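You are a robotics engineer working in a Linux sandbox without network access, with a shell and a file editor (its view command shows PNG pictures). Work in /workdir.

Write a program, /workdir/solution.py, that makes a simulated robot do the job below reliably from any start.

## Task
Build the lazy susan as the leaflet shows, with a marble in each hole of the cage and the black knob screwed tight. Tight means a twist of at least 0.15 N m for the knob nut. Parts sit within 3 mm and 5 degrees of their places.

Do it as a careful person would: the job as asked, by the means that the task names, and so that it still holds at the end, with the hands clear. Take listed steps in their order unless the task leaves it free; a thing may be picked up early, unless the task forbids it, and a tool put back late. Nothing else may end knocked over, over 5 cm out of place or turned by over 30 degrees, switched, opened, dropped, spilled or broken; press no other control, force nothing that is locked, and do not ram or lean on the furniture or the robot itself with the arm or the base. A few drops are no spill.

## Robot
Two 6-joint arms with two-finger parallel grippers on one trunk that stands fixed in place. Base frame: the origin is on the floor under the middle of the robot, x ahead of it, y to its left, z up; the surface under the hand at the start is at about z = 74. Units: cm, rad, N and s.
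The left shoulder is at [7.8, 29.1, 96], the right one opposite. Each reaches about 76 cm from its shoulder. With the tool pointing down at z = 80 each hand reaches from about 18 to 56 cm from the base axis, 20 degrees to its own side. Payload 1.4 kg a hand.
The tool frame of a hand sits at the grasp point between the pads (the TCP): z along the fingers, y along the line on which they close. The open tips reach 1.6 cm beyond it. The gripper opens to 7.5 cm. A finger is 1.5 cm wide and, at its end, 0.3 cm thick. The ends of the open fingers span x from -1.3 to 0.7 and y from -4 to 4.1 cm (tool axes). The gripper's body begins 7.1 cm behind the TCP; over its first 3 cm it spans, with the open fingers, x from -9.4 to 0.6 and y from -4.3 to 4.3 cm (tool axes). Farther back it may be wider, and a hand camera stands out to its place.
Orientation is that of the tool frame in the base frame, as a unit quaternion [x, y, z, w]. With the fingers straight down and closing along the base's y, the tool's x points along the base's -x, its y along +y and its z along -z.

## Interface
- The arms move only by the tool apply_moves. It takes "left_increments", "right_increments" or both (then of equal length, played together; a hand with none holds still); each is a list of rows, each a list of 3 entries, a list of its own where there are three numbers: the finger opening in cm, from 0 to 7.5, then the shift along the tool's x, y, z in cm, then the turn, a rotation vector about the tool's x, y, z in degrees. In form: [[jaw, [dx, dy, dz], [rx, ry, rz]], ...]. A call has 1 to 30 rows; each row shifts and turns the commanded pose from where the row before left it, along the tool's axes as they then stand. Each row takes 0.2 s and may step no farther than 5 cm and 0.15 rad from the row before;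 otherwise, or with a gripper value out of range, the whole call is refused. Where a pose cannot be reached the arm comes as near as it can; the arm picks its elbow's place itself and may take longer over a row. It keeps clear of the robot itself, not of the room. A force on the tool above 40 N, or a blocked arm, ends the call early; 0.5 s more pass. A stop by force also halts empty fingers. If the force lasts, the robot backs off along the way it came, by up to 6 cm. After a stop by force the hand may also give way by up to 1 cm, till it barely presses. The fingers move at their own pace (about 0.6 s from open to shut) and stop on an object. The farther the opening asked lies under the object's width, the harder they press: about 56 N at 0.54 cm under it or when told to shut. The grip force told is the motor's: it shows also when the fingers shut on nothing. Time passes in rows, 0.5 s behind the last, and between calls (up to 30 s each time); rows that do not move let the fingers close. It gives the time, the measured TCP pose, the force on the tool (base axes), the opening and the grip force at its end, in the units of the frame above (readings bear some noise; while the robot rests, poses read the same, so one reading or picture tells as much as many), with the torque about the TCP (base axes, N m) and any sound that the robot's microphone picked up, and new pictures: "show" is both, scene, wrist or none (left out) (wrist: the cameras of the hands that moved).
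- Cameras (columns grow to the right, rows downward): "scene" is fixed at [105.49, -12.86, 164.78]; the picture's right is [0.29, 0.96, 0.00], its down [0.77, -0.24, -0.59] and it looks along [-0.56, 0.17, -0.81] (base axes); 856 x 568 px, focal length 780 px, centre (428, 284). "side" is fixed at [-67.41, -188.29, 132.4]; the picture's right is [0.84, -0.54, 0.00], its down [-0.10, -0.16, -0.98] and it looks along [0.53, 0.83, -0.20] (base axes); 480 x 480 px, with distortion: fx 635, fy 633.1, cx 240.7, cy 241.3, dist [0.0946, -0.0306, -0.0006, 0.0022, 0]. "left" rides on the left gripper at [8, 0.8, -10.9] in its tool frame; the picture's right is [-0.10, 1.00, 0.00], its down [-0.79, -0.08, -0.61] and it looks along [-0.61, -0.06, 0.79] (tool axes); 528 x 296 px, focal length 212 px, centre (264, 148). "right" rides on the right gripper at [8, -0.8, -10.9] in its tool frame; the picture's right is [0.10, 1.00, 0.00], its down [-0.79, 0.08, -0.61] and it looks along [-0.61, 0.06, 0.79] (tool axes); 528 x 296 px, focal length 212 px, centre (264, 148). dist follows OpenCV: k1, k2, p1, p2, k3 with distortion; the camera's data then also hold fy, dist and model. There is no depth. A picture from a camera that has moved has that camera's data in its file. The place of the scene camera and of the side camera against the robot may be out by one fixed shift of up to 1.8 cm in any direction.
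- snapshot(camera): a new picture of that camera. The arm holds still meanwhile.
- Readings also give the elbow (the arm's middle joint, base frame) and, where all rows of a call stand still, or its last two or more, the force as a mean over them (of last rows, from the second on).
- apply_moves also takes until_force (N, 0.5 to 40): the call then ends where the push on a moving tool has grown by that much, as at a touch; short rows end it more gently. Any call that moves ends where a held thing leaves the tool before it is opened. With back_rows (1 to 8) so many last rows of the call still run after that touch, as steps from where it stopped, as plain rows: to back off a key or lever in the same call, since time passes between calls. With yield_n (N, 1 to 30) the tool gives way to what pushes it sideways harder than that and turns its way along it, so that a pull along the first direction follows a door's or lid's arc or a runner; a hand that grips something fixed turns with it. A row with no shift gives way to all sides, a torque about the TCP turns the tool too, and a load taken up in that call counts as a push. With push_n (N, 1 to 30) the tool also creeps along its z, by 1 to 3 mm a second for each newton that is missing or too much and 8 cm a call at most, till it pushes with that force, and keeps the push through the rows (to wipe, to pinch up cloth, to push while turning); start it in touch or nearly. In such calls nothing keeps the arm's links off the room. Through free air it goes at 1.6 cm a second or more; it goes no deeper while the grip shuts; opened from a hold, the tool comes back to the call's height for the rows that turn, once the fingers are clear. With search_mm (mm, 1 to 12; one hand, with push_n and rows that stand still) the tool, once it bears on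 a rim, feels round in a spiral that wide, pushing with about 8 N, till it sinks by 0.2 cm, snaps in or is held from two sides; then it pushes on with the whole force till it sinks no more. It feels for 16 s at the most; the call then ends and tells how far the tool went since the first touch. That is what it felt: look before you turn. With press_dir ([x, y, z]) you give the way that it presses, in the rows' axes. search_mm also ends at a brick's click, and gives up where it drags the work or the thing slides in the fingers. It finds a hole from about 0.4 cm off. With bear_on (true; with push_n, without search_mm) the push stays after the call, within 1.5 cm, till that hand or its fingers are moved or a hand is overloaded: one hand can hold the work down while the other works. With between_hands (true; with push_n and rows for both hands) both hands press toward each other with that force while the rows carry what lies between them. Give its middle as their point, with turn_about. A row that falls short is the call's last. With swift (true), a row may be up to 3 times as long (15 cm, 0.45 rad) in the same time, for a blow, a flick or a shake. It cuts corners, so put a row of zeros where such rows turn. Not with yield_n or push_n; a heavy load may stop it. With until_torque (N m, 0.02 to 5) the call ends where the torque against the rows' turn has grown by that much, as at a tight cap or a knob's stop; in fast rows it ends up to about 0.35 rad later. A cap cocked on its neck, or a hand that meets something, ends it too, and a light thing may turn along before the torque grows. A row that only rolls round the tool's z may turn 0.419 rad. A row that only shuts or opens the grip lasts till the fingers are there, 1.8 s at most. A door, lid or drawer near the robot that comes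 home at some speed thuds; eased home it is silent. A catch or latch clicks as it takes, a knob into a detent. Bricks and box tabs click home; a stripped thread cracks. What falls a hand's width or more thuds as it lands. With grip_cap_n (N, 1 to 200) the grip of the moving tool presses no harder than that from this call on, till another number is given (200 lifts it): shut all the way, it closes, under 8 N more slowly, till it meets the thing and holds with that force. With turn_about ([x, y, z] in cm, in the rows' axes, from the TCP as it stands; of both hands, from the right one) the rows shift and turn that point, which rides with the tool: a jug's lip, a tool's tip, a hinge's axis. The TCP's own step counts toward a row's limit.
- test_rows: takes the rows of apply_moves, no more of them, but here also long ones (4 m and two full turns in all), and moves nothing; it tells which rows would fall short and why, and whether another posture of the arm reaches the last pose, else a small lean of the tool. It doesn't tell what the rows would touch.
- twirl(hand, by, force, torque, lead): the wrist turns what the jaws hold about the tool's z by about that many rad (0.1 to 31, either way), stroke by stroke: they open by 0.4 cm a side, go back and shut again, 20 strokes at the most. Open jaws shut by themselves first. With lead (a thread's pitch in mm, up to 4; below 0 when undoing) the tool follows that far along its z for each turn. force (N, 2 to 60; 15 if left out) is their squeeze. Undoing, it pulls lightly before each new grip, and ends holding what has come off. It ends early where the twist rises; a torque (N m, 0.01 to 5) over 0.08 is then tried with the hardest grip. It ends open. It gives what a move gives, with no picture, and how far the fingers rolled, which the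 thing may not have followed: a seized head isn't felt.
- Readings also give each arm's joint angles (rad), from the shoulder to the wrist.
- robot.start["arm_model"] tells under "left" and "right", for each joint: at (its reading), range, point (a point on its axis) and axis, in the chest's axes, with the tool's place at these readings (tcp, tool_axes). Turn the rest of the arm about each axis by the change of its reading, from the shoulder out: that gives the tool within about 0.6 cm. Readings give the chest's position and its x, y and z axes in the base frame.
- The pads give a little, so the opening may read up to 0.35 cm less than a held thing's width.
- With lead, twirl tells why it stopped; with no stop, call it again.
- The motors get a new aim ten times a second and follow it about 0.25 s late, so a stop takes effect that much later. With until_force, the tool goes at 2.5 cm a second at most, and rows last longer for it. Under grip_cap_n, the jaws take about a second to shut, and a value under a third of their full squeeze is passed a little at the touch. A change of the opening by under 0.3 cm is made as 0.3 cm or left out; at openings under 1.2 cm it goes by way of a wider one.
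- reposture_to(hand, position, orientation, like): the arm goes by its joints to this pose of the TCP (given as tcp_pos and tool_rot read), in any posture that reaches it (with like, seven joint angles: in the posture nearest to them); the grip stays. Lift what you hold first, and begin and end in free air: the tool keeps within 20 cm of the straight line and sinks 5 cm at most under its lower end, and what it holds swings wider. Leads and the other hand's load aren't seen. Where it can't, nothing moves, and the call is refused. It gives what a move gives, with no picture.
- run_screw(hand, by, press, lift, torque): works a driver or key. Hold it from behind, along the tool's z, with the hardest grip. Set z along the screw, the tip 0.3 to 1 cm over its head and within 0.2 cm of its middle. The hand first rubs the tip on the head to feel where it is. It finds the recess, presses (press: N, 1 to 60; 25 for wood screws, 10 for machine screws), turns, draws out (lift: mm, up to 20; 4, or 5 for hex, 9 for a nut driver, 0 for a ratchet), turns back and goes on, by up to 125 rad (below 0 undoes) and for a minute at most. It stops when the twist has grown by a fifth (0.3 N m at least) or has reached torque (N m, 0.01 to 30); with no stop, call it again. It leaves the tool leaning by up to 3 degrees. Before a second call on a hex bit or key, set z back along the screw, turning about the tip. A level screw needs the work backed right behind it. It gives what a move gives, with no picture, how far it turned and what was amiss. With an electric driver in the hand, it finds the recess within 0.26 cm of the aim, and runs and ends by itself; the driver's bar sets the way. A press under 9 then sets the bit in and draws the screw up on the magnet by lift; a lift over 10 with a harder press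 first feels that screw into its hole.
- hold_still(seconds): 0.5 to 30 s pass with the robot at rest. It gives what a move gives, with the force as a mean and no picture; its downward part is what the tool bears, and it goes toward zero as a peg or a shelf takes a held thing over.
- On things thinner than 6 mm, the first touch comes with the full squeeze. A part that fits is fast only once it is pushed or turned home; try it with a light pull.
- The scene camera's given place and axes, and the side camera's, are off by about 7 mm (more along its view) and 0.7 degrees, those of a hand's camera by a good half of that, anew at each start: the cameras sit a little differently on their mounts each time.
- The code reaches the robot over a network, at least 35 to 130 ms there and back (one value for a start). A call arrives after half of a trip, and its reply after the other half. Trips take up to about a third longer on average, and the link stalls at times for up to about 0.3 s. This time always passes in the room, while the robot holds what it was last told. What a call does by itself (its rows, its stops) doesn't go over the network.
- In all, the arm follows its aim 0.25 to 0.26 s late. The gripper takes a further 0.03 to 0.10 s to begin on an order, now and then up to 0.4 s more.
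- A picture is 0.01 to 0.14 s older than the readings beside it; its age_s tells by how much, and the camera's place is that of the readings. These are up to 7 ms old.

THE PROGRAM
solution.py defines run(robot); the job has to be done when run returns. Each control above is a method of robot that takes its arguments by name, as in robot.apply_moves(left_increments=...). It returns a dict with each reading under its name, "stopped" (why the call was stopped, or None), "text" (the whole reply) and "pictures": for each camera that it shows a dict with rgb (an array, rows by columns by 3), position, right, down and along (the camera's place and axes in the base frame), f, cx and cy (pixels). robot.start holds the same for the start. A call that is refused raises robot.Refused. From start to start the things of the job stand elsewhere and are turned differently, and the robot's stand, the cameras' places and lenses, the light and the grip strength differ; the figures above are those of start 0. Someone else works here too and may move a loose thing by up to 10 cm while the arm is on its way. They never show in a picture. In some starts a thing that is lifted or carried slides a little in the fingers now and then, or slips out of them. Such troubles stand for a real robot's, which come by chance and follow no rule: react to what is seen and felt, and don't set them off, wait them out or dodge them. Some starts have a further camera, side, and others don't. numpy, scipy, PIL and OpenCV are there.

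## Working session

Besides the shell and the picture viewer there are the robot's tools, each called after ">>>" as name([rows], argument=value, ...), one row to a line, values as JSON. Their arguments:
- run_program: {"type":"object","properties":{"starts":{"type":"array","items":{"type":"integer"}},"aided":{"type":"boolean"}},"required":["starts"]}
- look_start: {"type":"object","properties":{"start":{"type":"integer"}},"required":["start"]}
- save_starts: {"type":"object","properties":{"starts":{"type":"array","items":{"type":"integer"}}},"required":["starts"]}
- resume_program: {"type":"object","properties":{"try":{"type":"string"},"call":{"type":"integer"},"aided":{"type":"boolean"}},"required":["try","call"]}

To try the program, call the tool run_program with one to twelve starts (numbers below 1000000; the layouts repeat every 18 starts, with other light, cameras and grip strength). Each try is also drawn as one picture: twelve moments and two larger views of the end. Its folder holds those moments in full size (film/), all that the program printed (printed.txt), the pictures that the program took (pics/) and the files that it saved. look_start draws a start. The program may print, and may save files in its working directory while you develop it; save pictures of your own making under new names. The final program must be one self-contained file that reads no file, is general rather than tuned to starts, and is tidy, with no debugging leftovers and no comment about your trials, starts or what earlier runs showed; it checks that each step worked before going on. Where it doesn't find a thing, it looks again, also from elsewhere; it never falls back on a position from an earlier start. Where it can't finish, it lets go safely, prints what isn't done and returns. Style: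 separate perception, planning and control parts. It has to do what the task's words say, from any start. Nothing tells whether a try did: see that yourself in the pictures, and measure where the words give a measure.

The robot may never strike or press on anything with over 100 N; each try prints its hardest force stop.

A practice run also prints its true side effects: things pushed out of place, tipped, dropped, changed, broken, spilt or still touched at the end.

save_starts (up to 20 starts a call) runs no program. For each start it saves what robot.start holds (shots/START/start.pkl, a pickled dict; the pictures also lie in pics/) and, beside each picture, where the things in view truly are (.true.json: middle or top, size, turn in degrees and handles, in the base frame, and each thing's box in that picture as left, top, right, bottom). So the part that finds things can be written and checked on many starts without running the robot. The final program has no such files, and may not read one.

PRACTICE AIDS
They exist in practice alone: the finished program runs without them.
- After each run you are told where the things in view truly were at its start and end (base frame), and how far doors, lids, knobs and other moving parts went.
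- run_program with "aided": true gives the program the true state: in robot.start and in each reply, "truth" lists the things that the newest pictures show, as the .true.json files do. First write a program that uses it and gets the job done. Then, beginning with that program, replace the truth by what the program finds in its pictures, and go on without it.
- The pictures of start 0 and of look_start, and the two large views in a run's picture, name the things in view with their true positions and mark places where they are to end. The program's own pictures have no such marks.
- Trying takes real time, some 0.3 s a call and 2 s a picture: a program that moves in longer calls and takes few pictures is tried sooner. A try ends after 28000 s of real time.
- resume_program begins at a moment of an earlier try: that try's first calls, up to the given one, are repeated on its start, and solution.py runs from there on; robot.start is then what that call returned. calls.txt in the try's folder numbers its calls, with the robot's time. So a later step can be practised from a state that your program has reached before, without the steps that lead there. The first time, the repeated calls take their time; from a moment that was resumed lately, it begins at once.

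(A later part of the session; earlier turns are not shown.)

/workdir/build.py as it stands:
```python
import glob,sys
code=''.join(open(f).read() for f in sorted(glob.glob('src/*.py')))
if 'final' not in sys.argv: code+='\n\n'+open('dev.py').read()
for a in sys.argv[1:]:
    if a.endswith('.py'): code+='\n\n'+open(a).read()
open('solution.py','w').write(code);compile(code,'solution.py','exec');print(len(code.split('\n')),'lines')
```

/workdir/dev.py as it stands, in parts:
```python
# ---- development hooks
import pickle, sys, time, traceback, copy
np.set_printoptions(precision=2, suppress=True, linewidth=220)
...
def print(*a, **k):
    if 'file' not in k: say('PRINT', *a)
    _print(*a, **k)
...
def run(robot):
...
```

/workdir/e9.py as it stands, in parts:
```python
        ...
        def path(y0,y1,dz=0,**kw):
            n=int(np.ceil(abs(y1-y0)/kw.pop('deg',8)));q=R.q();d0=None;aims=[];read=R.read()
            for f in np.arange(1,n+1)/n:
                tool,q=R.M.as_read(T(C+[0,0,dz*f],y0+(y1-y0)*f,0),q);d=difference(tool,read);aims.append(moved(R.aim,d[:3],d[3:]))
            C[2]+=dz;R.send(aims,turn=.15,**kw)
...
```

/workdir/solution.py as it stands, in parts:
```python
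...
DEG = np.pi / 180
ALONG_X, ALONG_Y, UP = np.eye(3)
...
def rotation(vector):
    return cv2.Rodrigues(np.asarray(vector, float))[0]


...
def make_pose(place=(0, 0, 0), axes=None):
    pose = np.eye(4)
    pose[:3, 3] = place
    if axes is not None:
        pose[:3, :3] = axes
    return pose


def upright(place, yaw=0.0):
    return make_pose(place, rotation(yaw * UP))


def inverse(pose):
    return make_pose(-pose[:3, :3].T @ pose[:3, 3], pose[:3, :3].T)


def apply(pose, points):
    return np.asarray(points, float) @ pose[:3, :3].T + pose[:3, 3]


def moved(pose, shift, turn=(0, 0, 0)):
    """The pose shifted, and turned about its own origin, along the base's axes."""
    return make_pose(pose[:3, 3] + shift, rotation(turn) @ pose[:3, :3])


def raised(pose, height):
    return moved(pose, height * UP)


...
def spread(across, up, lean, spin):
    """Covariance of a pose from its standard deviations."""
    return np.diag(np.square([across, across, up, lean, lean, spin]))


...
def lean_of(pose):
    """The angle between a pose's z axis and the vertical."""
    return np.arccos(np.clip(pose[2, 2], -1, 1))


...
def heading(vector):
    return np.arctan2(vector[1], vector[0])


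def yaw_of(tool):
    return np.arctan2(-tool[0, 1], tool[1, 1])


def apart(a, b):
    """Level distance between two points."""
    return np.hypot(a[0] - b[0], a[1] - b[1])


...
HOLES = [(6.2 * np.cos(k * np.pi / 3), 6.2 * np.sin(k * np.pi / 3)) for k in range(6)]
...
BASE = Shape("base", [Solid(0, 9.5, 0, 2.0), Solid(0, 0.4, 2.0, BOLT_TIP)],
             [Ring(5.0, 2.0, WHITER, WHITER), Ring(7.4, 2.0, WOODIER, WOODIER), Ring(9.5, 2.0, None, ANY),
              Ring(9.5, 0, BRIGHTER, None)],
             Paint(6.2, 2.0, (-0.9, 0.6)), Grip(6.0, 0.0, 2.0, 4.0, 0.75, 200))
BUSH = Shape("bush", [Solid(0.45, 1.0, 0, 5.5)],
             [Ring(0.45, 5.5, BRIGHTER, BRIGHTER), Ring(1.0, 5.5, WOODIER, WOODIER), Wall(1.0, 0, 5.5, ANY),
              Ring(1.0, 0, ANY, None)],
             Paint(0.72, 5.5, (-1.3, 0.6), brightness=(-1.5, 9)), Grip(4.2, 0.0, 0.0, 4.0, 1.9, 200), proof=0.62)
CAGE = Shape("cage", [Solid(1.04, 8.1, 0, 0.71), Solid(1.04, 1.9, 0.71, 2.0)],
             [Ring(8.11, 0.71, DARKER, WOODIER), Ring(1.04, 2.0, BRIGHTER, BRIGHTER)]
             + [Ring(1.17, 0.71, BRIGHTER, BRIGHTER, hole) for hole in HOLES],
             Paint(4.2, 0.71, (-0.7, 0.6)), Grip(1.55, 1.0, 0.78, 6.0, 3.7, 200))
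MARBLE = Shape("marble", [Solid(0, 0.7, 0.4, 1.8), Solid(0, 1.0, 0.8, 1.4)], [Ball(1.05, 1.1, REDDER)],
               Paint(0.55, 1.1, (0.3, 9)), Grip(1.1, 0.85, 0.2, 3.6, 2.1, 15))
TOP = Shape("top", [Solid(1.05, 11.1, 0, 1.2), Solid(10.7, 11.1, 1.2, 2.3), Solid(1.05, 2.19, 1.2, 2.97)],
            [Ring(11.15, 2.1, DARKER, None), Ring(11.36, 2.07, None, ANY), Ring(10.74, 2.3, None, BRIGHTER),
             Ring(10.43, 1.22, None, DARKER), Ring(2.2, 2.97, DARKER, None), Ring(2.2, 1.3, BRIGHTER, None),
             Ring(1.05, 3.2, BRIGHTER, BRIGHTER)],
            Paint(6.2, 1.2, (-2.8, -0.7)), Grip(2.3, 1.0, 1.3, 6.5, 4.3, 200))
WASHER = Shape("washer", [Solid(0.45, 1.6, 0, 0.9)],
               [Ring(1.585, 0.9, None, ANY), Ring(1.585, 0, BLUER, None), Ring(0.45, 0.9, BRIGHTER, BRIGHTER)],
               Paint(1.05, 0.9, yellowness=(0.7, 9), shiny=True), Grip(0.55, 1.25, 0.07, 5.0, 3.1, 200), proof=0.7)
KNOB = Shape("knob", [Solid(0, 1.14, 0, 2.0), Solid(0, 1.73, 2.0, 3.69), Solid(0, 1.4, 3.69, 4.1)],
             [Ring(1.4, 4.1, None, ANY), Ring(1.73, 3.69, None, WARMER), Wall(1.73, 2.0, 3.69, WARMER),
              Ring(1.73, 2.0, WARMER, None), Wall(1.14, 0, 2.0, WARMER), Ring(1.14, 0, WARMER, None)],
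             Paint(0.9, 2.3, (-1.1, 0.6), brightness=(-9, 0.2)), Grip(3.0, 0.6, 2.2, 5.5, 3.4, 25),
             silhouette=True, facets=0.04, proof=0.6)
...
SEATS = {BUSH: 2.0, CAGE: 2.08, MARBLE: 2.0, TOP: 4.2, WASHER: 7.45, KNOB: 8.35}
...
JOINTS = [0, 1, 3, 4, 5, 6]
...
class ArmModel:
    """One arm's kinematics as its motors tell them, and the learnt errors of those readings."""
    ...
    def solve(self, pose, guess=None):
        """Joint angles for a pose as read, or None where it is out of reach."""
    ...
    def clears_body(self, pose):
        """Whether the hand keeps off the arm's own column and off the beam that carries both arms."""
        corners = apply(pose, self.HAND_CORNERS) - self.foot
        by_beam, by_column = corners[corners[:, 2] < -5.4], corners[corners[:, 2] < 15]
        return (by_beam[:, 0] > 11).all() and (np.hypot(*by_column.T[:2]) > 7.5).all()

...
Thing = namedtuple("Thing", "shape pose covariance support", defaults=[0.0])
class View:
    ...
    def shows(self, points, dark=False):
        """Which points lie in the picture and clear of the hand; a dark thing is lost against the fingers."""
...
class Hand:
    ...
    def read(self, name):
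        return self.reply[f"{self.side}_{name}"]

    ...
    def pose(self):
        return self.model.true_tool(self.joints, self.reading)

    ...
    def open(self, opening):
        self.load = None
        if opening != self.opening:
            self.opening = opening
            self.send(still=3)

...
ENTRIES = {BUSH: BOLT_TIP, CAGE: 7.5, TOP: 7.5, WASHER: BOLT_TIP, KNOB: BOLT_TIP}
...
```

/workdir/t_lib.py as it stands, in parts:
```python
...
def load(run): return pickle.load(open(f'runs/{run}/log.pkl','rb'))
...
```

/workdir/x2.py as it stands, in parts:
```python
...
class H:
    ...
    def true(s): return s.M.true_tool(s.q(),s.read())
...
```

>>> run_program(starts=[11,12,13,14,15,16,17,22,23,26], aided=true)

```text
start 11: the program ran to its end; ended at 13 s after 6 calls; force stops 0; side effects: none; picture: runs/022_start11/film.png
truly, at the start (base frame, cm): turntable base middle [58.7, -8.1, 78.8], turned 95.0 degrees; bush middle [65.5, -42.0, 77.3], turned -90.0 degrees; marble cage middle [62.0, -30.0, 75.6], turned -90.0 degrees; marble middle [49.7, -32.4, 76.2], turned -30.0 degrees; marble middle [45.2, -25.9, 76.2], turned 49.0 degrees; marble middle [51.5, -52.0, 75.1], turned -167.0 degrees; marble middle [39.1, -29.1, 75.1], turned -67.0 degrees; marble middle [39.4, -22.9, 75.1], turned 82.0 degrees; marble middle [31.5, -45.2, 75.1], turned -135.0 degrees; turntable top middle [54.0, 25.2, 76.2], turned -89.0 degrees; thick washer middle [58.0, -42.0, 75.0], turned -90.0 degrees; knob nut middle [39.6, -39.2, 76.0], turned -1.0 degrees; yellow t-shirt middle [51.7, -63.7, 76.3], its own corners (two of the hem, then the upper outer ends) [[53.7, -72.5, 74.2], [59.6, -65.5, 75.5], [60.5, -58.1, 75.1], [41.6, -67.1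, 74.1]], the middle of its top edge [55.0, -52.9, 75.4], 24% lying open; marble tray middle [56.5, -33.5, 75.0], turned -90.0 degrees; turntable tray middle [54.0, 25.2, 74.7], turned -89.0 degrees
truly, at the end (base frame, cm): turntable base middle [58.7, -8.1, 78.8], turned 95.0 degrees; bush middle [65.5, -42.0, 77.3], turned -90.0 degrees; marble cage middle [62.0, -30.0, 75.6], turned -90.0 degrees; marble middle [49.7, -32.4, 76.2], turned -30.0 degrees; marble middle [45.2, -25.9, 76.2], turned 49.0 degrees; marble middle [51.5, -52.0, 75.1], turned -167.0 degrees; marble middle [39.1, -29.1, 75.1], turned -67.0 degrees; marble middle [39.4, -22.9, 75.1], turned 82.0 degrees; marble middle [31.5, -45.2, 75.1], turned -135.0 degrees; turntable top middle [54.0, 25.2, 76.2], turned -89.0 degrees; thick washer middle [58.0, -42.0, 75.0], turned -90.0 degrees; knob nut middle [39.6, -39.2, 76.0], turned -1.0 degrees; turntable tray middle [54.0, 25.2, 74.7], turned -89.0 degrees; marble tray middle [56.5, -33.5, 75.0], turned -90.0 degrees; yellow t-shirt middle [51.7, -63.7, 76.3], its own corners (two of the hem, then the upper outer ends) [[53.7, -72.5, 74.2], [59.6, -65.5, 75.5], [60.5, -58.1, 75.1], [41.6, -67.1, 74.1]], the middle of its top edge [55.0, -52.9, 75.4], 24% lying open
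le "solution.py", line 1205, in candidates
    self.survey(*search, [shape])
    ~~~~~~~~~~~^^^^^^^^^^^^^^^^^^
  File "solution.py", line 1193, in survey
    found = scan(view, shape, place, 42, blockers=blockers)
  File "solution.py", line 1718, in w
    try: r = f(view, *a, **k)
             ~^^^^^^^^^^^^^^^
  File "solution.py", line 670, in scan
    cell, round_shape, hits = 6.0, shape.centred(), []
                                   ~~~~~~~~~~~~~^^
  File "solution.py", line 210, in centred
    shape = copy(self)
TypeError: 'module' object is not callable. Did you mean: 'copy.copy(...)'?

start 12: the program ran to its end; ended at 11 s after 4 calls; force stops 0; side effects: none; picture: runs/022_start12/film.png
truly, at the start (base frame, cm): turntable base middle [53.7, 1.6, 78.8], turned -119.0 degrees; bush middle [65.5, -37.0, 77.3], turned -90.0 degrees; marble cage middle [62.0, -25.0, 75.6], turned -90.0 degrees; marble middle [45.9, -26.5, 76.2], turned -56.0 degrees; marble middle [39.9, -20.3, 75.1], turned -11.0 degrees; marble middle [47.5, -38.7, 75.7], turned 140.0 degrees; marble middle [50.5, -24.8, 75.9], turned 60.0 degrees; marble middle [53.5, -35.9, 75.7], turned -80.0 degrees; marble middle [36.4, -28.3, 75.1], turned 24.0 degrees; turntable top middle [55.4, 31.9, 76.2], turned -94.0 degrees; thick washer middle [58.0, -37.0, 75.0], turned -90.0 degrees; knob nut middle [39.5, -36.4, 76.0], turned -103.0 degrees; yellow t-shirt middle [51.7, -58.6, 76.3], its own corners (two of the hem, then the upper outer ends) [[53.7, -67.5, 74.2], [59.6, -60.5, 75.5], [60.5, -53.1, 75.1], [41.6, -62.1, 74.1]], the middle of its top edge [55.0, -47.9, 75.4], 24% lying open; turntable tray middle [55.4, 31.9, 74.7], turned -94.0 degrees; marble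 tray middle [56.5, -28.5, 75.0], turned -90.0 degrees
truly, at the end (base frame, cm): turntable base middle [53.7, 1.6, 78.8], turned -119.0 degrees; bush middle [65.5, -37.0, 77.3], turned -90.0 degrees; marble cage middle [62.0, -25.0, 75.6], turned -90.0 degrees; marble middle [45.9, -26.5, 76.2], turned -56.0 degrees; marble middle [39.9, -20.3, 75.1], turned -11.0 degrees; marble middle [47.5, -38.7, 75.7], turned 140.0 degrees; marble middle [50.5, -24.8, 75.9], turned 60.0 degrees; marble middle [53.5, -35.9, 75.7], turned -80.0 degrees; marble middle [36.4, -28.3, 75.1], turned 24.0 degrees; turntable top middle [55.4, 31.9, 76.2], turned -94.0 degrees; thick washer middle [58.0, -37.0, 75.0], turned -90.0 degrees; knob nut middle [39.5, -36.4, 76.0], turned -103.0 degrees; yellow t-shirt middle [51.7, -58.6, 76.3], its own corners (two of the hem, then the upper outer ends) [[53.7, -67.5, 74.2], [59.6, -60.5, 75.5], [60.5, -53.1, 75.1], [41.6, -62.1, 74.1]], the middle of its top edge [55.0, -47.9, 75.4], 24% lying open; turntable tray middle [55.4, 31.9, 74.7], turned -94.0 degrees; marble tray middle [56.5, -28.5, 75.0], turned -90.0 degrees
le "solution.py", line 1205, in candidates
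    self.survey(*search, [shape])
    ~~~~~~~~~~~^^^^^^^^^^^^^^^^^^
  File "solution.py", line 1193, in survey
    found = scan(view, shape, place, 42, blockers=blockers)
  File "solution.py", line 1718, in w
    try: r = f(view, *a, **k)
             ~^^^^^^^^^^^^^^^
  File "solution.py", line 670, in scan
    cell, round_shape, hits = 6.0, shape.centred(), []
                                   ~~~~~~~~~~~~~^^
  File "solution.py", line 210, in centred
    shape = copy(self)
TypeError: 'module' object is not callable. Did you mean: 'copy.copy(...)'?

start 13: the program ran to its end; ended at 10 s after 4 calls; force stops 0; side effects: none; picture: runs/022_start13/film.png
truly, at the start (base frame, cm): turntable base middle [50.5, 0.2, 78.8], turned -21.0 degrees; bush middle [65.5, -37.0, 77.3], turned -90.0 degrees; marble cage middle [62.0, -25.0, 75.6], turned -90.0 degrees; marble middle [50.5, -20.0, 75.9], turned -180.0 degrees; marble middle [39.8, -16.2, 75.1], turned 140.0 degrees; marble middle [44.3, -28.2, 76.2], turned -108.0 degrees; marble middle [48.7, -10.2, 75.1], turned -6.0 degrees; marble middle [39.4, -26.5, 75.1], turned -95.0 degrees; marble middle [35.6, -30.9, 75.1], turned -141.0 degrees; turntable top middle [55.0, 27.0, 76.2], turned -88.0 degrees; thick washer middle [58.0, -37.0, 75.0], turned -90.0 degrees; knob nut middle [51.4, -37.0, 76.6], turned 21.0 degrees; yellow t-shirt middle [51.7, -58.6, 76.3], its own corners (two of the hem, then the upper outer ends) [[53.7, -67.5, 74.2], [59.6, -60.5, 75.5], [60.5, -53.1, 75.1], [41.6, -62.1, 74.1]], the middle of its top edge [55.0, -47.9, 75.4], 24% lying open; turntable tray middle [55.0, 27.0, 74.7], turned -88.0 degrees; marble tray middle [56.5, -28.5, 75.0], turned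 -90.0 degrees
truly, at the end (base frame, cm): turntable base middle [50.5, 0.2, 78.8], turned -21.0 degrees; bush middle [65.5, -37.0, 77.3], turned -90.0 degrees; marble cage middle [62.0, -25.0, 75.6], turned -90.0 degrees; marble middle [50.5, -20.0, 75.9], turned -180.0 degrees; marble middle [39.8, -16.2, 75.1], turned 140.0 degrees; marble middle [44.3, -28.2, 76.2], turned -108.0 degrees; marble middle [48.7, -10.2, 75.1], turned -6.0 degrees; marble middle [39.4, -26.5, 75.1], turned -95.0 degrees; marble middle [35.6, -30.9, 75.1], turned -141.0 degrees; turntable top middle [55.0, 27.0, 76.2], turned -88.0 degrees; thick washer middle [58.0, -37.0, 75.0], turned -90.0 degrees; knob nut middle [51.4, -37.0, 76.6], turned 21.0 degrees; yellow t-shirt middle [51.7, -58.6, 76.3], its own corners (two of the hem, then the upper outer ends) [[53.7, -67.5, 74.2], [59.6, -60.5, 75.5], [60.5, -53.1, 75.1], [41.6, -62.1, 74.1]], the middle of its top edge [55.0, -47.9, 75.4], 24% lying open; turntable tray middle [55.0, 27.0, 74.7], turned -88.0 degrees; marble tray middle [56.5, -28.5, 75.0], turned -90.0 degrees
le "solution.py", line 1205, in candidates
    self.survey(*search, [shape])
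    ~~~~~~~~~~~^^^^^^^^^^^^^^^^^^
  File "solution.py", line 1193, in survey
    found = scan(view, shape, place, 42, blockers=blockers)
  File "solution.py", line 1718, in w
    try: r = f(view, *a, **k)
             ~^^^^^^^^^^^^^^^
  File "solution.py", line 670, in scan
    cell, round_shape, hits = 6.0, shape.centred(), []
                                   ~~~~~~~~~~~~~^^
  File "solution.py", line 210, in centred
    shape = copy(self)
TypeError: 'module' object is not callable. Did you mean: 'copy.copy(...)'?

start 14: the program ran to its end; ended at 11 s after 4 calls; force stops 0; side effects: none; picture: runs/022_start14/film.png
truly, at the start (base frame, cm): turntable base middle [54.3, -11.7, 78.8], turned -1.0 degrees; bush middle [65.5, -47.0, 77.3], turned -90.0 degrees; marble cage middle [62.0, -35.0, 75.6], turned -90.0 degrees; marble middle [39.4, -28.2, 75.1], turned -153.0 degrees; marble middle [48.7, -28.9, 76.2], turned 113.0 degrees; marble middle [32.5, -38.9, 75.1], turned -158.0 degrees; marble middle [39.6, -33.0, 75.1], turned 42.0 degrees; marble middle [48.2, -34.0, 76.2], turned -144.0 degrees; marble middle [32.4, -43.8, 75.1], turned -68.0 degrees; turntable top middle [52.5, 13.8, 76.2], turned -87.0 degrees; thick washer middle [58.0, -47.0, 75.0], turned -90.0 degrees; knob nut middle [47.4, -44.9, 76.6], turned -88.0 degrees; turntable tray middle [52.5, 13.8, 74.7], turned -87.0 degrees; yellow t-shirt middle [51.7, -68.7, 76.3], its own corners (two of the hem, then the upper outer ends) [[53.7, -77.5, 74.2], [59.6, -70.5, 75.5], [60.5, -63.1, 75.1], [41.6, -72.1, 74.1]], the middle of its top edge [55.0, -57.9, 75.4], 24% lying open
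truly, at the end (base frame, cm): turntable base middle [54.3, -11.7, 78.8], turned -1.0 degrees; bush middle [65.5, -47.0, 77.3], turned -90.0 degrees; marble cage middle [62.0, -35.0, 75.6], turned -90.0 degrees; marble middle [39.4, -28.2, 75.1], turned -153.0 degrees; marble middle [48.7, -28.9, 76.2], turned 113.0 degrees; marble middle [32.5, -38.9, 75.1], turned -158.0 degrees; marble middle [39.6, -33.0, 75.1], turned 42.0 degrees; marble middle [48.2, -34.0, 76.2], turned -144.0 degrees; marble middle [32.4, -43.8, 75.1], turned -68.0 degrees; turntable top middle [52.5, 13.8, 76.2], turned -87.0 degrees; thick washer middle [58.0, -47.0, 75.0], turned -90.0 degrees; knob nut middle [47.4, -44.9, 76.6], turned -88.0 degrees; marble tray middle [56.5, -38.5, 75.0], turned -90.0 degrees; turntable tray middle [52.5, 13.8, 74.7], turned -87.0 degrees; yellow t-shirt middle [51.7, -68.7, 76.3], its own corners (two of the hem, then the upper outer ends) [[53.7, -77.5, 74.2], [59.6, -70.5, 75.5], [60.5, -63.1, 75.1], [41.6, -72.1, 74.1]], the middle of its top edge [55.0, -57.9, 75.4], 24% lying open
le "solution.py", line 1205, in candidates
    self.survey(*search, [shape])
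    ~~~~~~~~~~~^^^^^^^^^^^^^^^^^^
  File "solution.py", line 1193, in survey
    found = scan(view, shape, place, 42, blockers=blockers)
  File "solution.py", line 1718, in w
    try: r = f(view, *a, **k)
             ~^^^^^^^^^^^^^^^
  File "solution.py", line 670, in scan
    cell, round_shape, hits = 6.0, shape.centred(), []
                                   ~~~~~~~~~~~~~^^
  File "solution.py", line 210, in centred
    shape = copy(self)
TypeError: 'module' object is not callable. Did you mean: 'copy.copy(...)'?

start 15: the program ran to its end; ended at 13 s after 6 calls; force stops 0; side effects: none; picture: runs/022_start15/film.png
truly, at the start (base frame, cm): turntable base middle [54.2, -16.6, 78.8], turned -3.0 degrees; bush middle [65.5, -52.0, 77.3], turned -90.0 degrees; marble cage middle [62.0, -40.0, 75.6], turned -90.0 degrees; marble middle [45.9, -23.2, 75.1], turned -13.0 degrees; marble middle [43.6, -40.6, 76.2], turned 92.0 degrees; marble middle [50.4, -48.6, 75.7], turned 150.0 degrees; marble middle [39.7, -31.7, 75.1], turned 27.0 degrees; marble middle [48.1, -34.3, 76.2], turned -59.0 degrees; marble middle [47.3, -53.8, 75.7], turned -130.0 degrees; turntable top middle [54.6, 12.5, 76.2], turned 148.0 degrees; thick washer middle [58.0, -52.0, 75.0], turned -90.0 degrees; knob nut middle [37.6, -44.0, 76.0], turned -135.0 degrees; turntable tray middle [56.6, 12.6, 74.7], turned -89.0 degrees; marble tray middle [56.5, -43.5, 75.0], turned -90.0 degrees; yellow t-shirt middle [51.7, -73.7, 76.3], its own corners (two of the hem, then the upper outer ends) [[53.7, -82.5, 74.2], [59.6, -75.5, 75.5], [60.5, -68.1, 75.1], [41.6, -77.1, 74.1]], the middle of its top edge [55.0, -62.9, 75.4], 24% lying open
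truly, at the end (base frame, cm): turntable base middle [54.2, -16.6, 78.8], turned -3.0 degrees; bush middle [65.5, -52.0, 77.3], turned -90.0 degrees; marble cage middle [62.0, -40.0, 75.6], turned -90.0 degrees; marble middle [45.9, -23.2, 75.1], turned -13.0 degrees; marble middle [43.6, -40.6, 76.2], turned 92.0 degrees; marble middle [50.4, -48.6, 75.7], turned 150.0 degrees; marble middle [39.7, -31.7, 75.1], turned 27.0 degrees; marble middle [48.1, -34.3, 76.2], turned -59.0 degrees; marble middle [47.3, -53.8, 75.7], turned -130.0 degrees; turntable top middle [54.6, 12.5, 76.2], turned 148.0 degrees; thick washer middle [58.0, -52.0, 75.0], turned -90.0 degrees; knob nut middle [37.6, -44.0, 76.0], turned -135.0 degrees; marble tray middle [56.5, -43.5, 75.0], turned -90.0 degrees; turntable tray middle [56.6, 12.6, 74.7], turned -89.0 degrees
le "solution.py", line 1205, in candidates
    self.survey(*search, [shape])
    ~~~~~~~~~~~^^^^^^^^^^^^^^^^^^
  File "solution.py", line 1193, in survey
    found = scan(view, shape, place, 42, blockers=blockers)
  File "solution.py", line 1718, in w
    try: r = f(view, *a, **k)
             ~^^^^^^^^^^^^^^^
  File "solution.py", line 670, in scan
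    cell, round_shape, hits = 6.0, shape.centred(), []
                                   ~~~~~~~~~~~~~^^
  File "solution.py", line 210, in centred
    shape = copy(self)
TypeError: 'module' object is not callable. Did you mean: 'copy.copy(...)'?

start 16: the program ran to its end; ended at 11 s after 4 calls; force stops 0; side effects: none; picture: runs/022_start16/film.png
truly, at the start (base frame, cm): turntable base middle [58.1, 5.6, 78.8], turned -168.0 degrees; bush middle [65.5, -32.0, 77.3], turned -90.0 degrees; marble cage middle [62.0, -20.0, 75.6], turned -90.0 degrees; marble middle [47.3, -5.1, 75.1], turned 142.0 degrees; marble middle [43.7, -20.2, 76.2], turned 94.0 degrees; marble middle [51.0, -29.5, 75.7], turned 66.0 degrees; marble middle [39.7, -12.5, 75.1], turned 52.0 degrees; marble middle [46.3, -15.6, 76.2], turned -49.0 degrees; marble middle [31.1, -26.6, 75.1], turned 113.0 degrees; turntable top middle [54.6, 32.5, 76.2], turned -90.0 degrees; thick washer middle [58.0, -32.0, 75.0], turned -90.0 degrees; knob nut middle [49.1, -34.0, 76.6], turned 90.0 degrees; yellow t-shirt middle [51.7, -53.7, 76.3], its own corners (two of the hem, then the upper outer ends) [[53.7, -62.5, 74.2], [59.6, -55.5, 75.5], [60.5, -48.1, 75.1], [41.6, -57.1, 74.1]], the middle of its top edge [55.0, -42.9, 75.4], 24% lying open; turntable tray middle [54.6, 32.5, 74.7], turned -90.0 degrees; marble tray middle [56.5, -23.5, 75.0], turned -90.0 degrees
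truly, at the end (base frame, cm): turntable base middle [58.1, 5.6, 78.8], turned -168.0 degrees; bush middle [65.5, -32.0, 77.3], turned -90.0 degrees; marble cage middle [62.0, -20.0, 75.6], turned -90.0 degrees; marble middle [47.3, -5.1, 75.1], turned 142.0 degrees; marble middle [43.7, -20.2, 76.2], turned 94.0 degrees; marble middle [51.0, -29.5, 75.7], turned 66.0 degrees; marble middle [39.7, -12.5, 75.1], turned 52.0 degrees; marble middle [46.3, -15.6, 76.2], turned -49.0 degrees; marble middle [31.1, -26.6, 75.1], turned 113.0 degrees; turntable top middle [54.6, 32.5, 76.2], turned -90.0 degrees; thick washer middle [58.0, -32.0, 75.0], turned -90.0 degrees; knob nut middle [49.1, -34.0, 76.6], turned 90.0 degrees; yellow t-shirt middle [51.7, -53.7, 76.3], its own corners (two of the hem, then the upper outer ends) [[53.7, -62.5, 74.2], [59.6, -55.5, 75.5], [60.5, -48.1, 75.1], [41.6, -57.1, 74.1]], the middle of its top edge [55.0, -42.9, 75.4], 24% lying open; turntable tray middle [54.6, 32.5, 74.7], turned -90.0 degrees; marble tray middle [56.5, -23.5, 75.0], turned -90.0 degrees
le "solution.py", line 1205, in candidates
    self.survey(*search, [shape])
    ~~~~~~~~~~~^^^^^^^^^^^^^^^^^^
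  File "solution.py", line 1193, in survey
    found = scan(view, shape, place, 42, blockers=blockers)
  File "solution.py", line 1718, in w
    try: r = f(view, *a, **k)
             ~^^^^^^^^^^^^^^^
  File "solution.py", line 670, in scan
    cell, round_shape, hits = 6.0, shape.centred(), []
                                   ~~~~~~~~~~~~~^^
  File "solution.py", line 210, in centred
    shape = copy(self)
TypeError: 'module' object is not callable. Did you mean: 'copy.copy(...)'?

start 17: the program ran to its end; ended at 10 s after 4 calls; force stops 0; side effects: none; picture: runs/022_start17/film.png
truly, at the start (base frame, cm): turntable base middle [49.8, -3.1, 78.8], turned 39.0 degrees; bush middle [65.5, -42.0, 77.3], turned -90.0 degrees; marble cage middle [62.0, -30.0, 75.6], turned -90.0 degrees; marble middle [50.5, -25.0, 75.9], turned 180.0 degrees; marble middle [50.5, -29.8, 75.9], turned 180.0 degrees; marble middle [50.3, -37.9, 75.7], turned -91.0 degrees; marble middle [45.7, -25.0, 75.9], turned 180.0 degrees; marble middle [45.7, -29.8, 75.9], turned 180.0 degrees; marble middle [45.9, -41.4, 75.7], turned -11.0 degrees; turntable top middle [54.6, 27.4, 76.2], turned -81.0 degrees; thick washer middle [58.0, -42.0, 75.0], turned -90.0 degrees; knob nut middle [39.8, -36.9, 76.0], turned 120.0 degrees; turntable tray middle [54.6, 27.4, 74.7], turned -81.0 degrees; yellow t-shirt middle [51.7, -63.7, 76.3], its own corners (two of the hem, then the upper outer ends) [[53.7, -72.5, 74.2], [59.6, -65.5, 75.5], [60.5, -58.1, 75.1], [41.6, -67.1, 74.1]], the middle of its top edge [55.0, -52.9, 75.4], 24% lying open; marble tray middle [56.5, -33.5, 75.0], turned -90.0 degrees
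truly, at the end (base frame, cm): turntable base middle [49.8, -3.1, 78.8], turned 39.0 degrees; bush middle [65.5, -42.0, 77.3], turned -90.0 degrees; marble cage middle [62.0, -30.0, 75.6], turned -90.0 degrees; marble middle [50.5, -25.0, 75.9], turned 180.0 degrees; marble middle [50.5, -29.8, 75.9], turned 180.0 degrees; marble middle [50.3, -37.9, 75.7], turned -91.0 degrees; marble middle [45.7, -25.0, 75.9], turned 180.0 degrees; marble middle [45.7, -29.8, 75.9], turned 180.0 degrees; marble middle [45.9, -41.4, 75.7], turned -11.0 degrees; turntable top middle [54.6, 27.4, 76.2], turned -81.0 degrees; thick washer middle [58.0, -42.0, 75.0], turned -90.0 degrees; knob nut middle [39.8, -36.9, 76.0], turned 120.0 degrees; marble tray middle [56.5, -33.5, 75.0], turned -90.0 degrees; turntable tray middle [54.6, 27.4, 74.7], turned -81.0 degrees; yellow t-shirt middle [51.7, -63.7, 76.3], its own corners (two of the hem, then the upper outer ends) [[53.7, -72.5, 74.2], [59.6, -65.5, 75.5], [60.5, -58.1, 75.1], [41.6, -67.1, 74.1]], the middle of its top edge [55.0, -52.9, 75.4], 24% lying open
le "solution.py", line 1205, in candidates
    self.survey(*search, [shape])
    ~~~~~~~~~~~^^^^^^^^^^^^^^^^^^
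  File "solution.py", line 1193, in survey
    found = scan(view, shape, place, 42, blockers=blockers)
  File "solution.py", line 1718, in w
    try: r = f(view, *a, **k)
             ~^^^^^^^^^^^^^^^
  File "solution.py", line 670, in scan
    cell, round_shape, hits = 6.0, shape.centred(), []
                                   ~~~~~~~~~~~~~^^
  File "solution.py", line 210, in centred
    shape = copy(self)
TypeError: 'module' object is not callable. Did you mean: 'copy.copy(...)'?

start 22: the program ran to its end; ended at 11 s after 4 calls; force stops 0; side effects: none; picture: runs/022_start22/film.png
truly, at the start (base frame, cm): turntable base middle [57.5, -4.9, 78.8], turned -87.0 degrees; bush middle [65.5, -42.0, 77.3], turned -90.0 degrees; marble cage middle [62.0, -30.0, 75.6], turned -90.0 degrees; marble middle [50.5, -25.0, 75.9], turned 180.0 degrees; marble middle [50.5, -29.8, 75.9], turned 180.0 degrees; marble middle [31.3, -34.4, 75.1], turned -133.0 degrees; marble middle [39.7, -28.3, 75.1], turned 171.0 degrees; marble middle [45.7, -25.0, 75.9], turned 17.0 degrees; marble middle [48.2, -47.4, 75.1], turned 77.0 degrees; turntable top middle [54.9, 27.2, 76.2], turned -84.0 degrees; thick washer middle [58.0, -42.0, 75.0], turned -90.0 degrees; knob nut middle [43.9, -39.1, 76.6], turned -5.0 degrees; yellow t-shirt middle [51.7, -63.7, 76.3], its own corners (two of the hem, then the upper outer ends) [[53.7, -72.5, 74.2], [59.6, -65.5, 75.5], [60.5, -58.1, 75.1], [41.6, -67.1, 74.1]], the middle of its top edge [55.0, -52.9, 75.4], 24% lying open; turntable tray middle [54.9, 27.2, 74.7], turned -84.0 degrees; marble tray middle [56.5, -33.5, 75.0], turned -90.0 degrees
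truly, at the end (base frame, cm): turntable base middle [57.5, -4.9, 78.8], turned -87.0 degrees; bush middle [65.5, -42.0, 77.3], turned -90.0 degrees; marble cage middle [62.0, -30.0, 75.6], turned -90.0 degrees; marble middle [50.5, -25.0, 75.9], turned 180.0 degrees; marble middle [50.5, -29.8, 75.9], turned 180.0 degrees; marble middle [31.3, -34.4, 75.1], turned -133.0 degrees; marble middle [39.7, -28.3, 75.1], turned 171.0 degrees; marble middle [45.7, -25.0, 75.9], turned 17.0 degrees; marble middle [48.2, -47.4, 75.1], turned 77.0 degrees; turntable top middle [54.9, 27.2, 76.2], turned -84.0 degrees; thick washer middle [58.0, -42.0, 75.0], turned -90.0 degrees; knob nut middle [43.9, -39.1, 76.6], turned -5.0 degrees; turntable tray middle [54.9, 27.2, 74.7], turned -84.0 degrees; marble tray middle [56.5, -33.5, 75.0], turned -90.0 degrees; yellow t-shirt middle [51.7, -63.7, 76.3], its own corners (two of the hem, then the upper outer ends) [[53.7, -72.5, 74.2], [59.6, -65.5, 75.5], [60.5, -58.1, 75.1], [41.6, -67.1, 74.1]], the middle of its top edge [55.0, -52.9, 75.4], 24% lying open
le "solution.py", line 1205, in candidates
    self.survey(*search, [shape])
    ~~~~~~~~~~~^^^^^^^^^^^^^^^^^^
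  File "solution.py", line 1193, in survey
    found = scan(view, shape, place, 42, blockers=blockers)
  File "solution.py", line 1718, in w
    try: r = f(view, *a, **k)
             ~^^^^^^^^^^^^^^^
  File "solution.py", line 670, in scan
    cell, round_shape, hits = 6.0, shape.centred(), []
                                   ~~~~~~~~~~~~~^^
  File "solution.py", line 210, in centred
    shape = copy(self)
TypeError: 'module' object is not callable. Did you mean: 'copy.copy(...)'?

start 23: the program ran to its end; ended at 11 s after 4 calls; force stops 0; side effects: none; picture: runs/022_start23/film.png
truly, at the start (base frame, cm): turntable base middle [50.6, -5.1, 78.8], turned 15.0 degrees; bush middle [65.5, -47.0, 77.3], turned -90.0 degrees; marble cage middle [62.0, -35.0, 75.6], turned -90.0 degrees; marble middle [39.6, -36.8, 75.1], turned 2.0 degrees; marble middle [50.5, -34.8, 75.9], turned 180.0 degrees; marble middle [52.1, -47.8, 75.7], turned -16.0 degrees; marble middle [40.2, -31.6, 75.1], turned -56.0 degrees; marble middle [50.9, -28.6, 76.2], turned -11.0 degrees; marble middle [45.8, -48.2, 75.7], turned -53.0 degrees; turntable top middle [54.7, 23.6, 76.2], turned -94.0 degrees; thick washer middle [58.0, -47.0, 75.0], turned -90.0 degrees; knob nut middle [23.6, -38.8, 76.0], turned 166.0 degrees; turntable tray middle [54.7, 23.6, 74.7], turned -94.0 degrees; yellow t-shirt middle [51.7, -68.7, 76.3], its own corners (two of the hem, then the upper outer ends) [[53.7, -77.5, 74.2], [59.6, -70.5, 75.5], [60.5, -63.1, 75.1], [41.6, -72.1, 74.1]], the middle of its top edge [55.0, -57.9, 75.4], 24% lying open; marble tray middle [56.5, -38.5, 75.0], turned -90.0 degrees
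truly, at the end (base frame, cm): turntable base middle [50.6, -5.1, 78.8], turned 15.0 degrees; bush middle [65.5, -47.0, 77.3], turned -90.0 degrees; marble cage middle [62.0, -35.0, 75.6], turned -90.0 degrees; marble middle [39.6, -36.8, 75.1], turned 2.0 degrees; marble middle [50.5, -34.8, 75.9], turned 180.0 degrees; marble middle [52.1, -47.8, 75.7], turned -16.0 degrees; marble middle [40.2, -31.6, 75.1], turned -56.0 degrees; marble middle [50.9, -28.6, 76.2], turned -11.0 degrees; marble middle [45.8, -48.2, 75.7], turned -53.0 degrees; turntable top middle [54.7, 23.6, 76.2], turned -94.0 degrees; thick washer middle [58.0, -47.0, 75.0], turned -90.0 degrees; knob nut middle [23.6, -38.8, 76.0], turned 166.0 degrees; marble tray middle [56.5, -38.5, 75.0], turned -90.0 degrees; turntable tray middle [54.7, 23.6, 74.7], turned -94.0 degrees; yellow t-shirt middle [51.7, -68.7, 76.3], its own corners (two of the hem, then the upper outer ends) [[53.7, -77.5, 74.2], [59.6, -70.5, 75.5], [60.5, -63.1, 75.1], [41.6, -72.1, 74.1]], the middle of its top edge [55.0, -57.9, 75.4], 24% lying open
le "solution.py", line 1205, in candidates
    self.survey(*search, [shape])
    ~~~~~~~~~~~^^^^^^^^^^^^^^^^^^
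  File "solution.py", line 1193, in survey
    found = scan(view, shape, place, 42, blockers=blockers)
  File "solution.py", line 1718, in w
    try: r = f(view, *a, **k)
             ~^^^^^^^^^^^^^^^
  File "solution.py", line 670, in scan
    cell, round_shape, hits = 6.0, shape.centred(), []
                                   ~~~~~~~~~~~~~^^
  File "solution.py", line 210, in centred
    shape = copy(self)
TypeError: 'module' object is not callable. Did you mean: 'copy.copy(...)'?

start 26: the program ran to its end; ended at 11 s after 4 calls; force stops 0; side effects: none; picture: runs/022_start26/film.png
truly, at the start (base frame, cm): turntable base middle [52.0, 1.0, 78.8], turned 101.0 degrees; bush middle [65.5, -37.0, 77.3], turned -90.0 degrees; marble cage middle [62.0, -25.0, 75.6], turned -90.0 degrees; marble middle [44.0, -22.4, 76.2], turned 0.0 degrees; marble middle [39.1, -24.8, 75.1], turned 130.0 degrees; marble middle [52.4, -38.7, 75.7], turned -9.0 degrees; marble middle [39.5, -19.7, 75.1], turned 46.0 degrees; marble middle [48.5, -24.4, 76.2], turned 165.0 degrees; marble middle [36.0, -29.8, 75.1], turned 53.0 degrees; turntable top middle [54.1, 27.3, 76.2], turned -90.0 degrees; thick washer middle [58.0, -37.0, 75.0], turned -90.0 degrees; knob nut middle [34.5, -36.4, 76.0], turned 99.0 degrees; turntable tray middle [54.1, 27.3, 74.7], turned -90.0 degrees; yellow t-shirt middle [51.7, -58.6, 76.3], its own corners (two of the hem, then the upper outer ends) [[53.7, -67.5, 74.2], [59.6, -60.5, 75.5], [60.5, -53.1, 75.1], [41.6, -62.1, 74.1]], the middle of its top edge [55.0, -47.9, 75.4], 24% lying open; marble tray middle [56.5, -28.5, 75.0], turned -90.0 degrees
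truly, at the end (base frame, cm): turntable base middle [52.0, 1.0, 78.8], turned 101.0 degrees; bush middle [65.5, -37.0, 77.3], turned -90.0 degrees; marble cage middle [62.0, -25.0, 75.6], turned -90.0 degrees; marble middle [44.0, -22.4, 76.2], turned 0.0 degrees; marble middle [39.1, -24.8, 75.1], turned 130.0 degrees; marble middle [52.4, -38.7, 75.7], turned -9.0 degrees; marble middle [39.5, -19.7, 75.1], turned 46.0 degrees; marble middle [48.5, -24.4, 76.2], turned 165.0 degrees; marble middle [36.0, -29.8, 75.1], turned 53.0 degrees; turntable top middle [54.1, 27.3, 76.2], turned -90.0 degrees; thick washer middle [58.0, -37.0, 75.0], turned -90.0 degrees; knob nut middle [34.5, -36.4, 76.0], turned 99.0 degrees; turntable tray middle [54.1, 27.3, 74.7], turned -90.0 degrees; yellow t-shirt middle [51.7, -58.6, 76.3], its own corners (two of the hem, then the upper outer ends) [[53.7, -67.5, 74.2], [59.6, -60.5, 75.5], [60.5, -53.1, 75.1], [41.6, -62.1, 74.1]], the middle of its top edge [55.0, -47.9, 75.4], 24% lying open; marble tray middle [56.5, -28.5, 75.0], turned -90.0 degrees
le "solution.py", line 1205, in candidates
    self.survey(*search, [shape])
    ~~~~~~~~~~~^^^^^^^^^^^^^^^^^^
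  File "solution.py", line 1193, in survey
    found = scan(view, shape, place, 42, blockers=blockers)
  File "solution.py", line 1718, in w
    try: r = f(view, *a, **k)
             ~^^^^^^^^^^^^^^^
  File "solution.py", line 670, in scan
    cell, round_shape, hits = 6.0, shape.centred(), []
                                   ~~~~~~~~~~~~~^^
  File "solution.py", line 210, in centred
    shape = copy(self)
TypeError: 'module' object is not callable. Did you mean: 'copy.copy(...)'?
```

```bash
cd /workdir && sed -i 's/import pickle, sys, time, traceback, copy/import pickle, sys, time, traceback/' dev.py && python build.py && cat > mock.py <<'EOF'
"""offline logic test: mock.py layout [event ...]; events: slip:NAME[:lying|:upside] , move:PHASE:dx:dy"""
import sys,pickle,json,glob,os
k=sys.argv[1];EV=[e.split(':') for e in sys.argv[2:]]
exec(open('solution.py').read().split('# ---- development hooks')[0])
np.set_printoptions(precision=2,suppress=True,linewidth=200)
start=pickle.load(open(f'shots/{k}/start.pkl','rb'))
NM={'turntable base':BASE,'bush':BUSH,'marble cage':CAGE,'marble':MARBLE,'turntable top':TOP,'thick washer':WASHER,'knob nut':KNOB}
T=json.load(open(glob.glob(f'shots/{k}/pics/*scene.true.json')[0]));T=T if isinstance(T,list) else T['things']
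class O:
    def __init__(s,shape,pose): s.shape,s.pose,s.on=shape,pose,False
W=[O(NM[t['name']],upright(np.array(t['centre'])-[0,0,NM[t['name']].height/2],t['yaw']*DEG)) for t in T if t['name'] in NM]
base=[o for o in W if o.shape is BASE][0];rng=np.random.default_rng(0)
def shift_base(G):
    for o in W:
        if o is base or o.on: o.pose=G@o.pose
class Robot:
    Refused=type('Refused',(Exception,),{})
    def __init__(s):
        s.start=start;s.rep=dict(start);s.h={};s.t=0;s.n=0;s.turn=0
        for side in ('left','right'):
            P=make_pose(start[side+'_tcp_pos'],Rotation.from_quat(start[side+'_tool_rot']).as_matrix())
            s.h[side]=dict(cmd=P,P=P,M=ArmModel(start,side,np.eye(4)),q=np.array(start[side+'_joint angles'])[JOINTS],o=None,w=7.5)
    def floor(s,o,P):
        d=apart(P[:3,3],base.pose[:3,3]);b=base.pose[2,3]
        if o is base: return 74
        if o.shape is MARBLE or lean_of(P)>.5: return -99
        if d<0.15 or (d<.5 and o.pose[2,3]<b+ENTRIES[o.shape]-.1): return b+(9.15-s.turn/360*.125 if o.shape is KNOB else SEATS[o.shape])
        return b+ENTRIES[o.shape] if d<1.6 else 74
    def apply_moves(s,show=None,**kw):
        side='left' if 'left_increments' in kw else 'right';h=s.h[side];rows=kw[side+'_increments'];assert 0<len(rows)<=30
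        text='';stop=None;F=0;Tz=.08;s.n+=1
        for jaw,d,r in rows:
            assert 0<=jaw<=7.5 and np.linalg.norm(d)<=5 and np.linalg.norm(r)*DEG<=.15,(jaw,d,r)
            h['cmd']=h['cmd']@make_pose(d,rotation(np.array(r)*DEG));s.t+=.2;P=h['cmd'];o=h['o']
            if o:
                Q=P@h['rel'];pen=max(s.floor(o,Q)-Q[2,3],0);F=30*pen;P=raised(P,pen)
            q=h['M'].solve(P,h['q'])
            if q is None or not h['M'].clears_body(moved(P,[1.5,0,0])): text='out of reach';continue
            if o:
                if o is base: shift_base(P@h['rel']@inverse(o.pose))
                else: o.pose=P@h['rel']
                if o.shape is KNOB and apart(o.pose[:3,3],base.pose[:3,3])<.5 and o.pose[2,3]<83.3: s.turn+=(yaw_of(h['P'])-yaw_of(P))/DEG;Tz=.08+max(s.turn-2300,0)*.012
                for e in EV:
                    if e[0]=='slip' and e[1]==o.shape.name and o.pose[2,3]>(78 if o is base else 84):
                        e[0]='done';h['o']=None;h['w']=0;stop='left the tool';p=np.r_[o.pose[:2,3]+[-3,2],74];o.pose=upright(p);print('  [slip]',o.shape.name,p)
                        if e[2:]==['lying']: o.pose=make_pose(p+[0,0,1.0 if o.shape is BUSH else 1.14],rotation(rng.uniform(-3,3)*UP)@rotation([0,(90 if o.shape is BUSH else 73)*DEG,0]))
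                        if e[2:]==['upside']: o.pose=make_pose(p+[0,0,o.shape.height],rotation([0,np.pi,0]))
            h['P'],h['q']=P,q
            if jaw>0:
                if h['o']: s.drop(h['o'])
                h['o']=None;h['w']=jaw
            elif not h['o'] and h['w']>0:
                def dist(o):
                    ax=apply(inverse(P)@o.pose,np.linspace(0,o.shape.height,20)[:,None]*UP);return np.linalg.norm(ax-[0,0,.7],axis=1).min()+.3*o.on*(o.shape is not KNOB)+.1*(o is base)
                o=min(W,key=dist);h['w']=0
                if dist(o)<1.0: h['o'],h['rel'],h['w']=o,inverse(P)@o.pose,o.shape.grip.width;o.on=False
            if stop or Tz>.4 and 'until_torque' in kw: stop=stop or 'torque';break
        if stop or text: h['cmd']=h['P']
        for e in EV:
            if e[0]=='move' and sum(o.on for o in W)>=int(e[1]) and base.pose[0,3]<40 and len(rows)>8 and h['o'] is not base and (len(e)<5 or h['o']):
                e[0]='done';shift_base(make_pose([float(e[2]),float(e[3]),0]));print('  [moved]',base.pose[:3,3])
        s.t+=.5;q=h['q'];s.rep=dict(s.rep,stopped=stop,text=text,time_s=s.t)
        s.rep.update({side+'_tcp_pos':h['P'][:3,3],side+'_tool_rot':Rotation.from_matrix(h['P'][:3,:3]).as_quat(),side+'_joint angles':np.insert(q,2,0),side+'_grip_width':h['w'],side+'_ft_force':[0,0,F],side+'_torque':[0,0,Tz]})
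        return s.rep
    def drop(s,o):
        b=base.pose
        if o is base: return
        if o.shape is MARBLE:
            for hole in HOLES:
                if apart(apply(b,[*hole,0]),o.pose[:3,3])<.7: o.pose=b@make_pose([*hole,2]);o.on=True;return
        elif apart(o.pose[:3,3],b[:3,3])<.5: o.on=True;o.pose[:2,3]=b[:2,3];return
        o.pose=upright(np.r_[o.pose[:2,3],74]) if lean_of(o.pose)<.2 else o.pose
R=Robot()
real_scan,real_locate=scan,locate
def world(shape): return [o for o in W if o.shape.name==shape.name or (shape.name=='stack' and o is base)]
def locate(view,shape,prior,cov,blockers=()):
    if not isinstance(shape,Shape): return Thing(shape,prior,cov,0)
    o=min(world(shape),key=lambda o:np.linalg.norm(o.pose[:3,3]-prior[:3,3]))
    tilt=np.cross(prior[:3,2],o.pose[:3,2]);ok=np.linalg.norm(o.pose[:3,3]-prior[:3,3])<1.8 and (prior[:3,2]@o.pose[:3,2]>.9 or shape is MARBLE)
    P=moved(make_pose(o.pose[:3,3],prior[:3,:3]),rng.normal(0,.04,3),tilt)
    return Thing(shape,P,spread(.03,.03,.003,.01),.95) if ok else Thing(shape,prior,cov,0)
def refine(view,shape,pose,prior,cov,*a): return locate(view,shape,pose,cov)
def match(view,shape,pose,shifts,*a): return np.array([np.cos(6*(heading(pose[:3,0])-heading(base.pose[:3,0])))])
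def painted(*a): return [True]
def scan(view,shape,place,reach,rise=.5,blockers=(),**k):
    if not hasattr(scan,shape.name): setattr(scan,shape.name,real_once(view,shape,place,reach))
    return [Thing(shape,o.pose.copy(),spread(.2,.2,.003,.01),.95) for o in world(shape) if apart(o.pose[:3,3],place)<reach and lean_of(o.pose)<.2 and abs(o.pose[2,3]-place[2])<2 and view.shows(o.pose[None,:3,3])[0]]
_real={}
exec(open('solution.py').read().split('# ---- development hooks')[0],_real)
def real_once(view,shape,place,reach):
    sh=_real.get(shape.name.upper()) or _real['assembly']([]);return _real['scan'](view,sh,place,12)
def filled_holes(view,stack,before): return [h for h in HOLES if any(apart(apply(stack.pose,[*h,0]),o.pose[:3,3])<.8 for o in world(MARBLE))]
if os.path.exists('mock2.py'): exec(open('mock2.py').read())
run(R)
print('t %.0f calls %d'%(R.t,R.n),'on:',[o.shape.name[:2] for o in W if o.on],'base',base.pose[:3,3],'turn %.0f'%R.turn)
EOF
time python mock.py 0; python mock.py 3 move:0:-6:0; python mock.py 5 move:4:7:7:held;  python mock.py 7 move:9:5:-7 slip:washer; python mock.py 8 slip:base slip:marble slip:top move:1:5:5:held
```

```text
1746 lines
The lazy susan is built.
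t 978 calls 669 on: ['bu', 'ca', 'ma', 'ma', 'ma', 'ma', 'ma', 'ma', 'to', 'wa', 'kn'] base [30.02  0.05 74.  ] turn 2330
  [moved] [24.01  1.55 74.  ]
Trying again: the stack isn't to be seen.
Trying again: the fingers didn't close on the bush.
Trying again: the fingers didn't close on the bush.
Trying again: the fingers didn't close on the bush.
Trying again: the fingers didn't close on the bush.
Trying again: the fingers didn't close on the bush.
Stopped: 6 attempts weren't enough. Not done: the bush on the bolt, the cage on the bush, a marble in each hole, the top on the marbles, the washer on the bolt, the knob screwed tight.
t 409 calls 256 on: [] base [nan nan nan] turn 0
  [moved] [36.99 -5.02 74.  ]
Trying again: the stack isn't to be seen.
Trying again: the stack isn't to be seen.
Trying again: the stack isn't to be seen.
Trying again: the stack isn't to be seen.
Trying again: the stack isn't to be seen.
Trying again: the stack isn't to be seen.
Trying again: the stack isn't to be seen.
Trying again: the stack isn't to be seen.
Trying again: the stack isn't to be seen.
Trying again: the stack isn't to be seen.
Trying again: the stack isn't to be seen.
Trying again: the stack isn't to be seen.
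Trying again: the stack isn't to be seen.
Trying again: the stack isn't to be seen.
Stopped: 16 attempts weren't enough. Not done: a marble in each hole, the top on the marbles, the washer on the bolt, the knob screwed tight.
t 574 calls 390 on: ['bu', 'ca', 'ma', 'ma'] base [nan nan nan] turn 0
  [moved] [35.01 -6.98 74.  ]
  [slip] washer [ 54.94 -30.01  74.  ]
Trying again: the washer slipped out of the fingers.
Trying again: the stack isn't to be seen.
Trying again: the stack isn't to be seen.
Trying again: the stack isn't to be seen.
Trying again: the stack isn't to be seen.
Trying again: the stack isn't to be seen.
Stopped: 6 attempts weren't enough. Not done: the washer on the bolt, the knob screwed tight.
t 879 calls 623 on: ['bu', 'ca', 'ma', 'ma', 'ma', 'ma', 'ma', 'ma', 'to'] base [30.02 -0.04 74.  ] turn 0
  [slip] base [49.  3. 74.]
Trying again: the base slipped out of the fingers.
  [moved] [34.97  9.5  74.  ]
Trying again: the stack has been moved.
Trying again: the stack isn't to be seen.
Trying again: the stack isn't to be seen.
Trying again: the stack isn't to be seen.
Trying again: the stack isn't to be seen.
Trying again: the stack isn't to be seen.
Stopped: 6 attempts weren't enough. Not done: the cage on the bush, a marble in each hole, the top on the marbles, the washer on the bolt, the knob screwed tight.
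t 554 calls 354 on: ['bu'] base [nan nan nan] turn 0
real	0m18.900s
user	0m21.562s
sys	0m0.127s
/workdir/mock.py:15: RuntimeWarning: overflow encountered in matmul
  if o is base or o.on: o.pose=G@o.pose
/workdir/mock.py:40: RuntimeWarning: invalid value encountered in matmul
  if o is base: shift_base(P@h['rel']@inverse(o.pose))
/workdir/mock.py:15: RuntimeWarning: invalid value encountered in matmul
  if o is base or o.on: o.pose=G@o.pose
/workdir/mock.py:15: RuntimeWarning: overflow encountered in matmul
  if o is base or o.on: o.pose=G@o.pose
<string>:44: RuntimeWarning: invalid value encountered in matmul
/workdir/mock.py:40: RuntimeWarning: invalid value encountered in matmul
  if o is base: shift_base(P@h['rel']@inverse(o.pose))
/workdir/mock.py:15: RuntimeWarning: invalid value encountered in matmul
  if o is base or o.on: o.pose=G@o.pose
<string>:44: RuntimeWarning: overflow encountered in matmul
/workdir/mock.py:40: RuntimeWarning: invalid value encountered in matmul
  if o is base: shift_base(P@h['rel']@inverse(o.pose))
/workdir/mock.py:15: RuntimeWarning: overflow encountered in matmul
  if o is base or o.on: o.pose=G@o.pose
/workdir/mock.py:15: RuntimeWarning: invalid value encountered in matmul
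  if o is base or o.on: o.pose=G@o.pose
```

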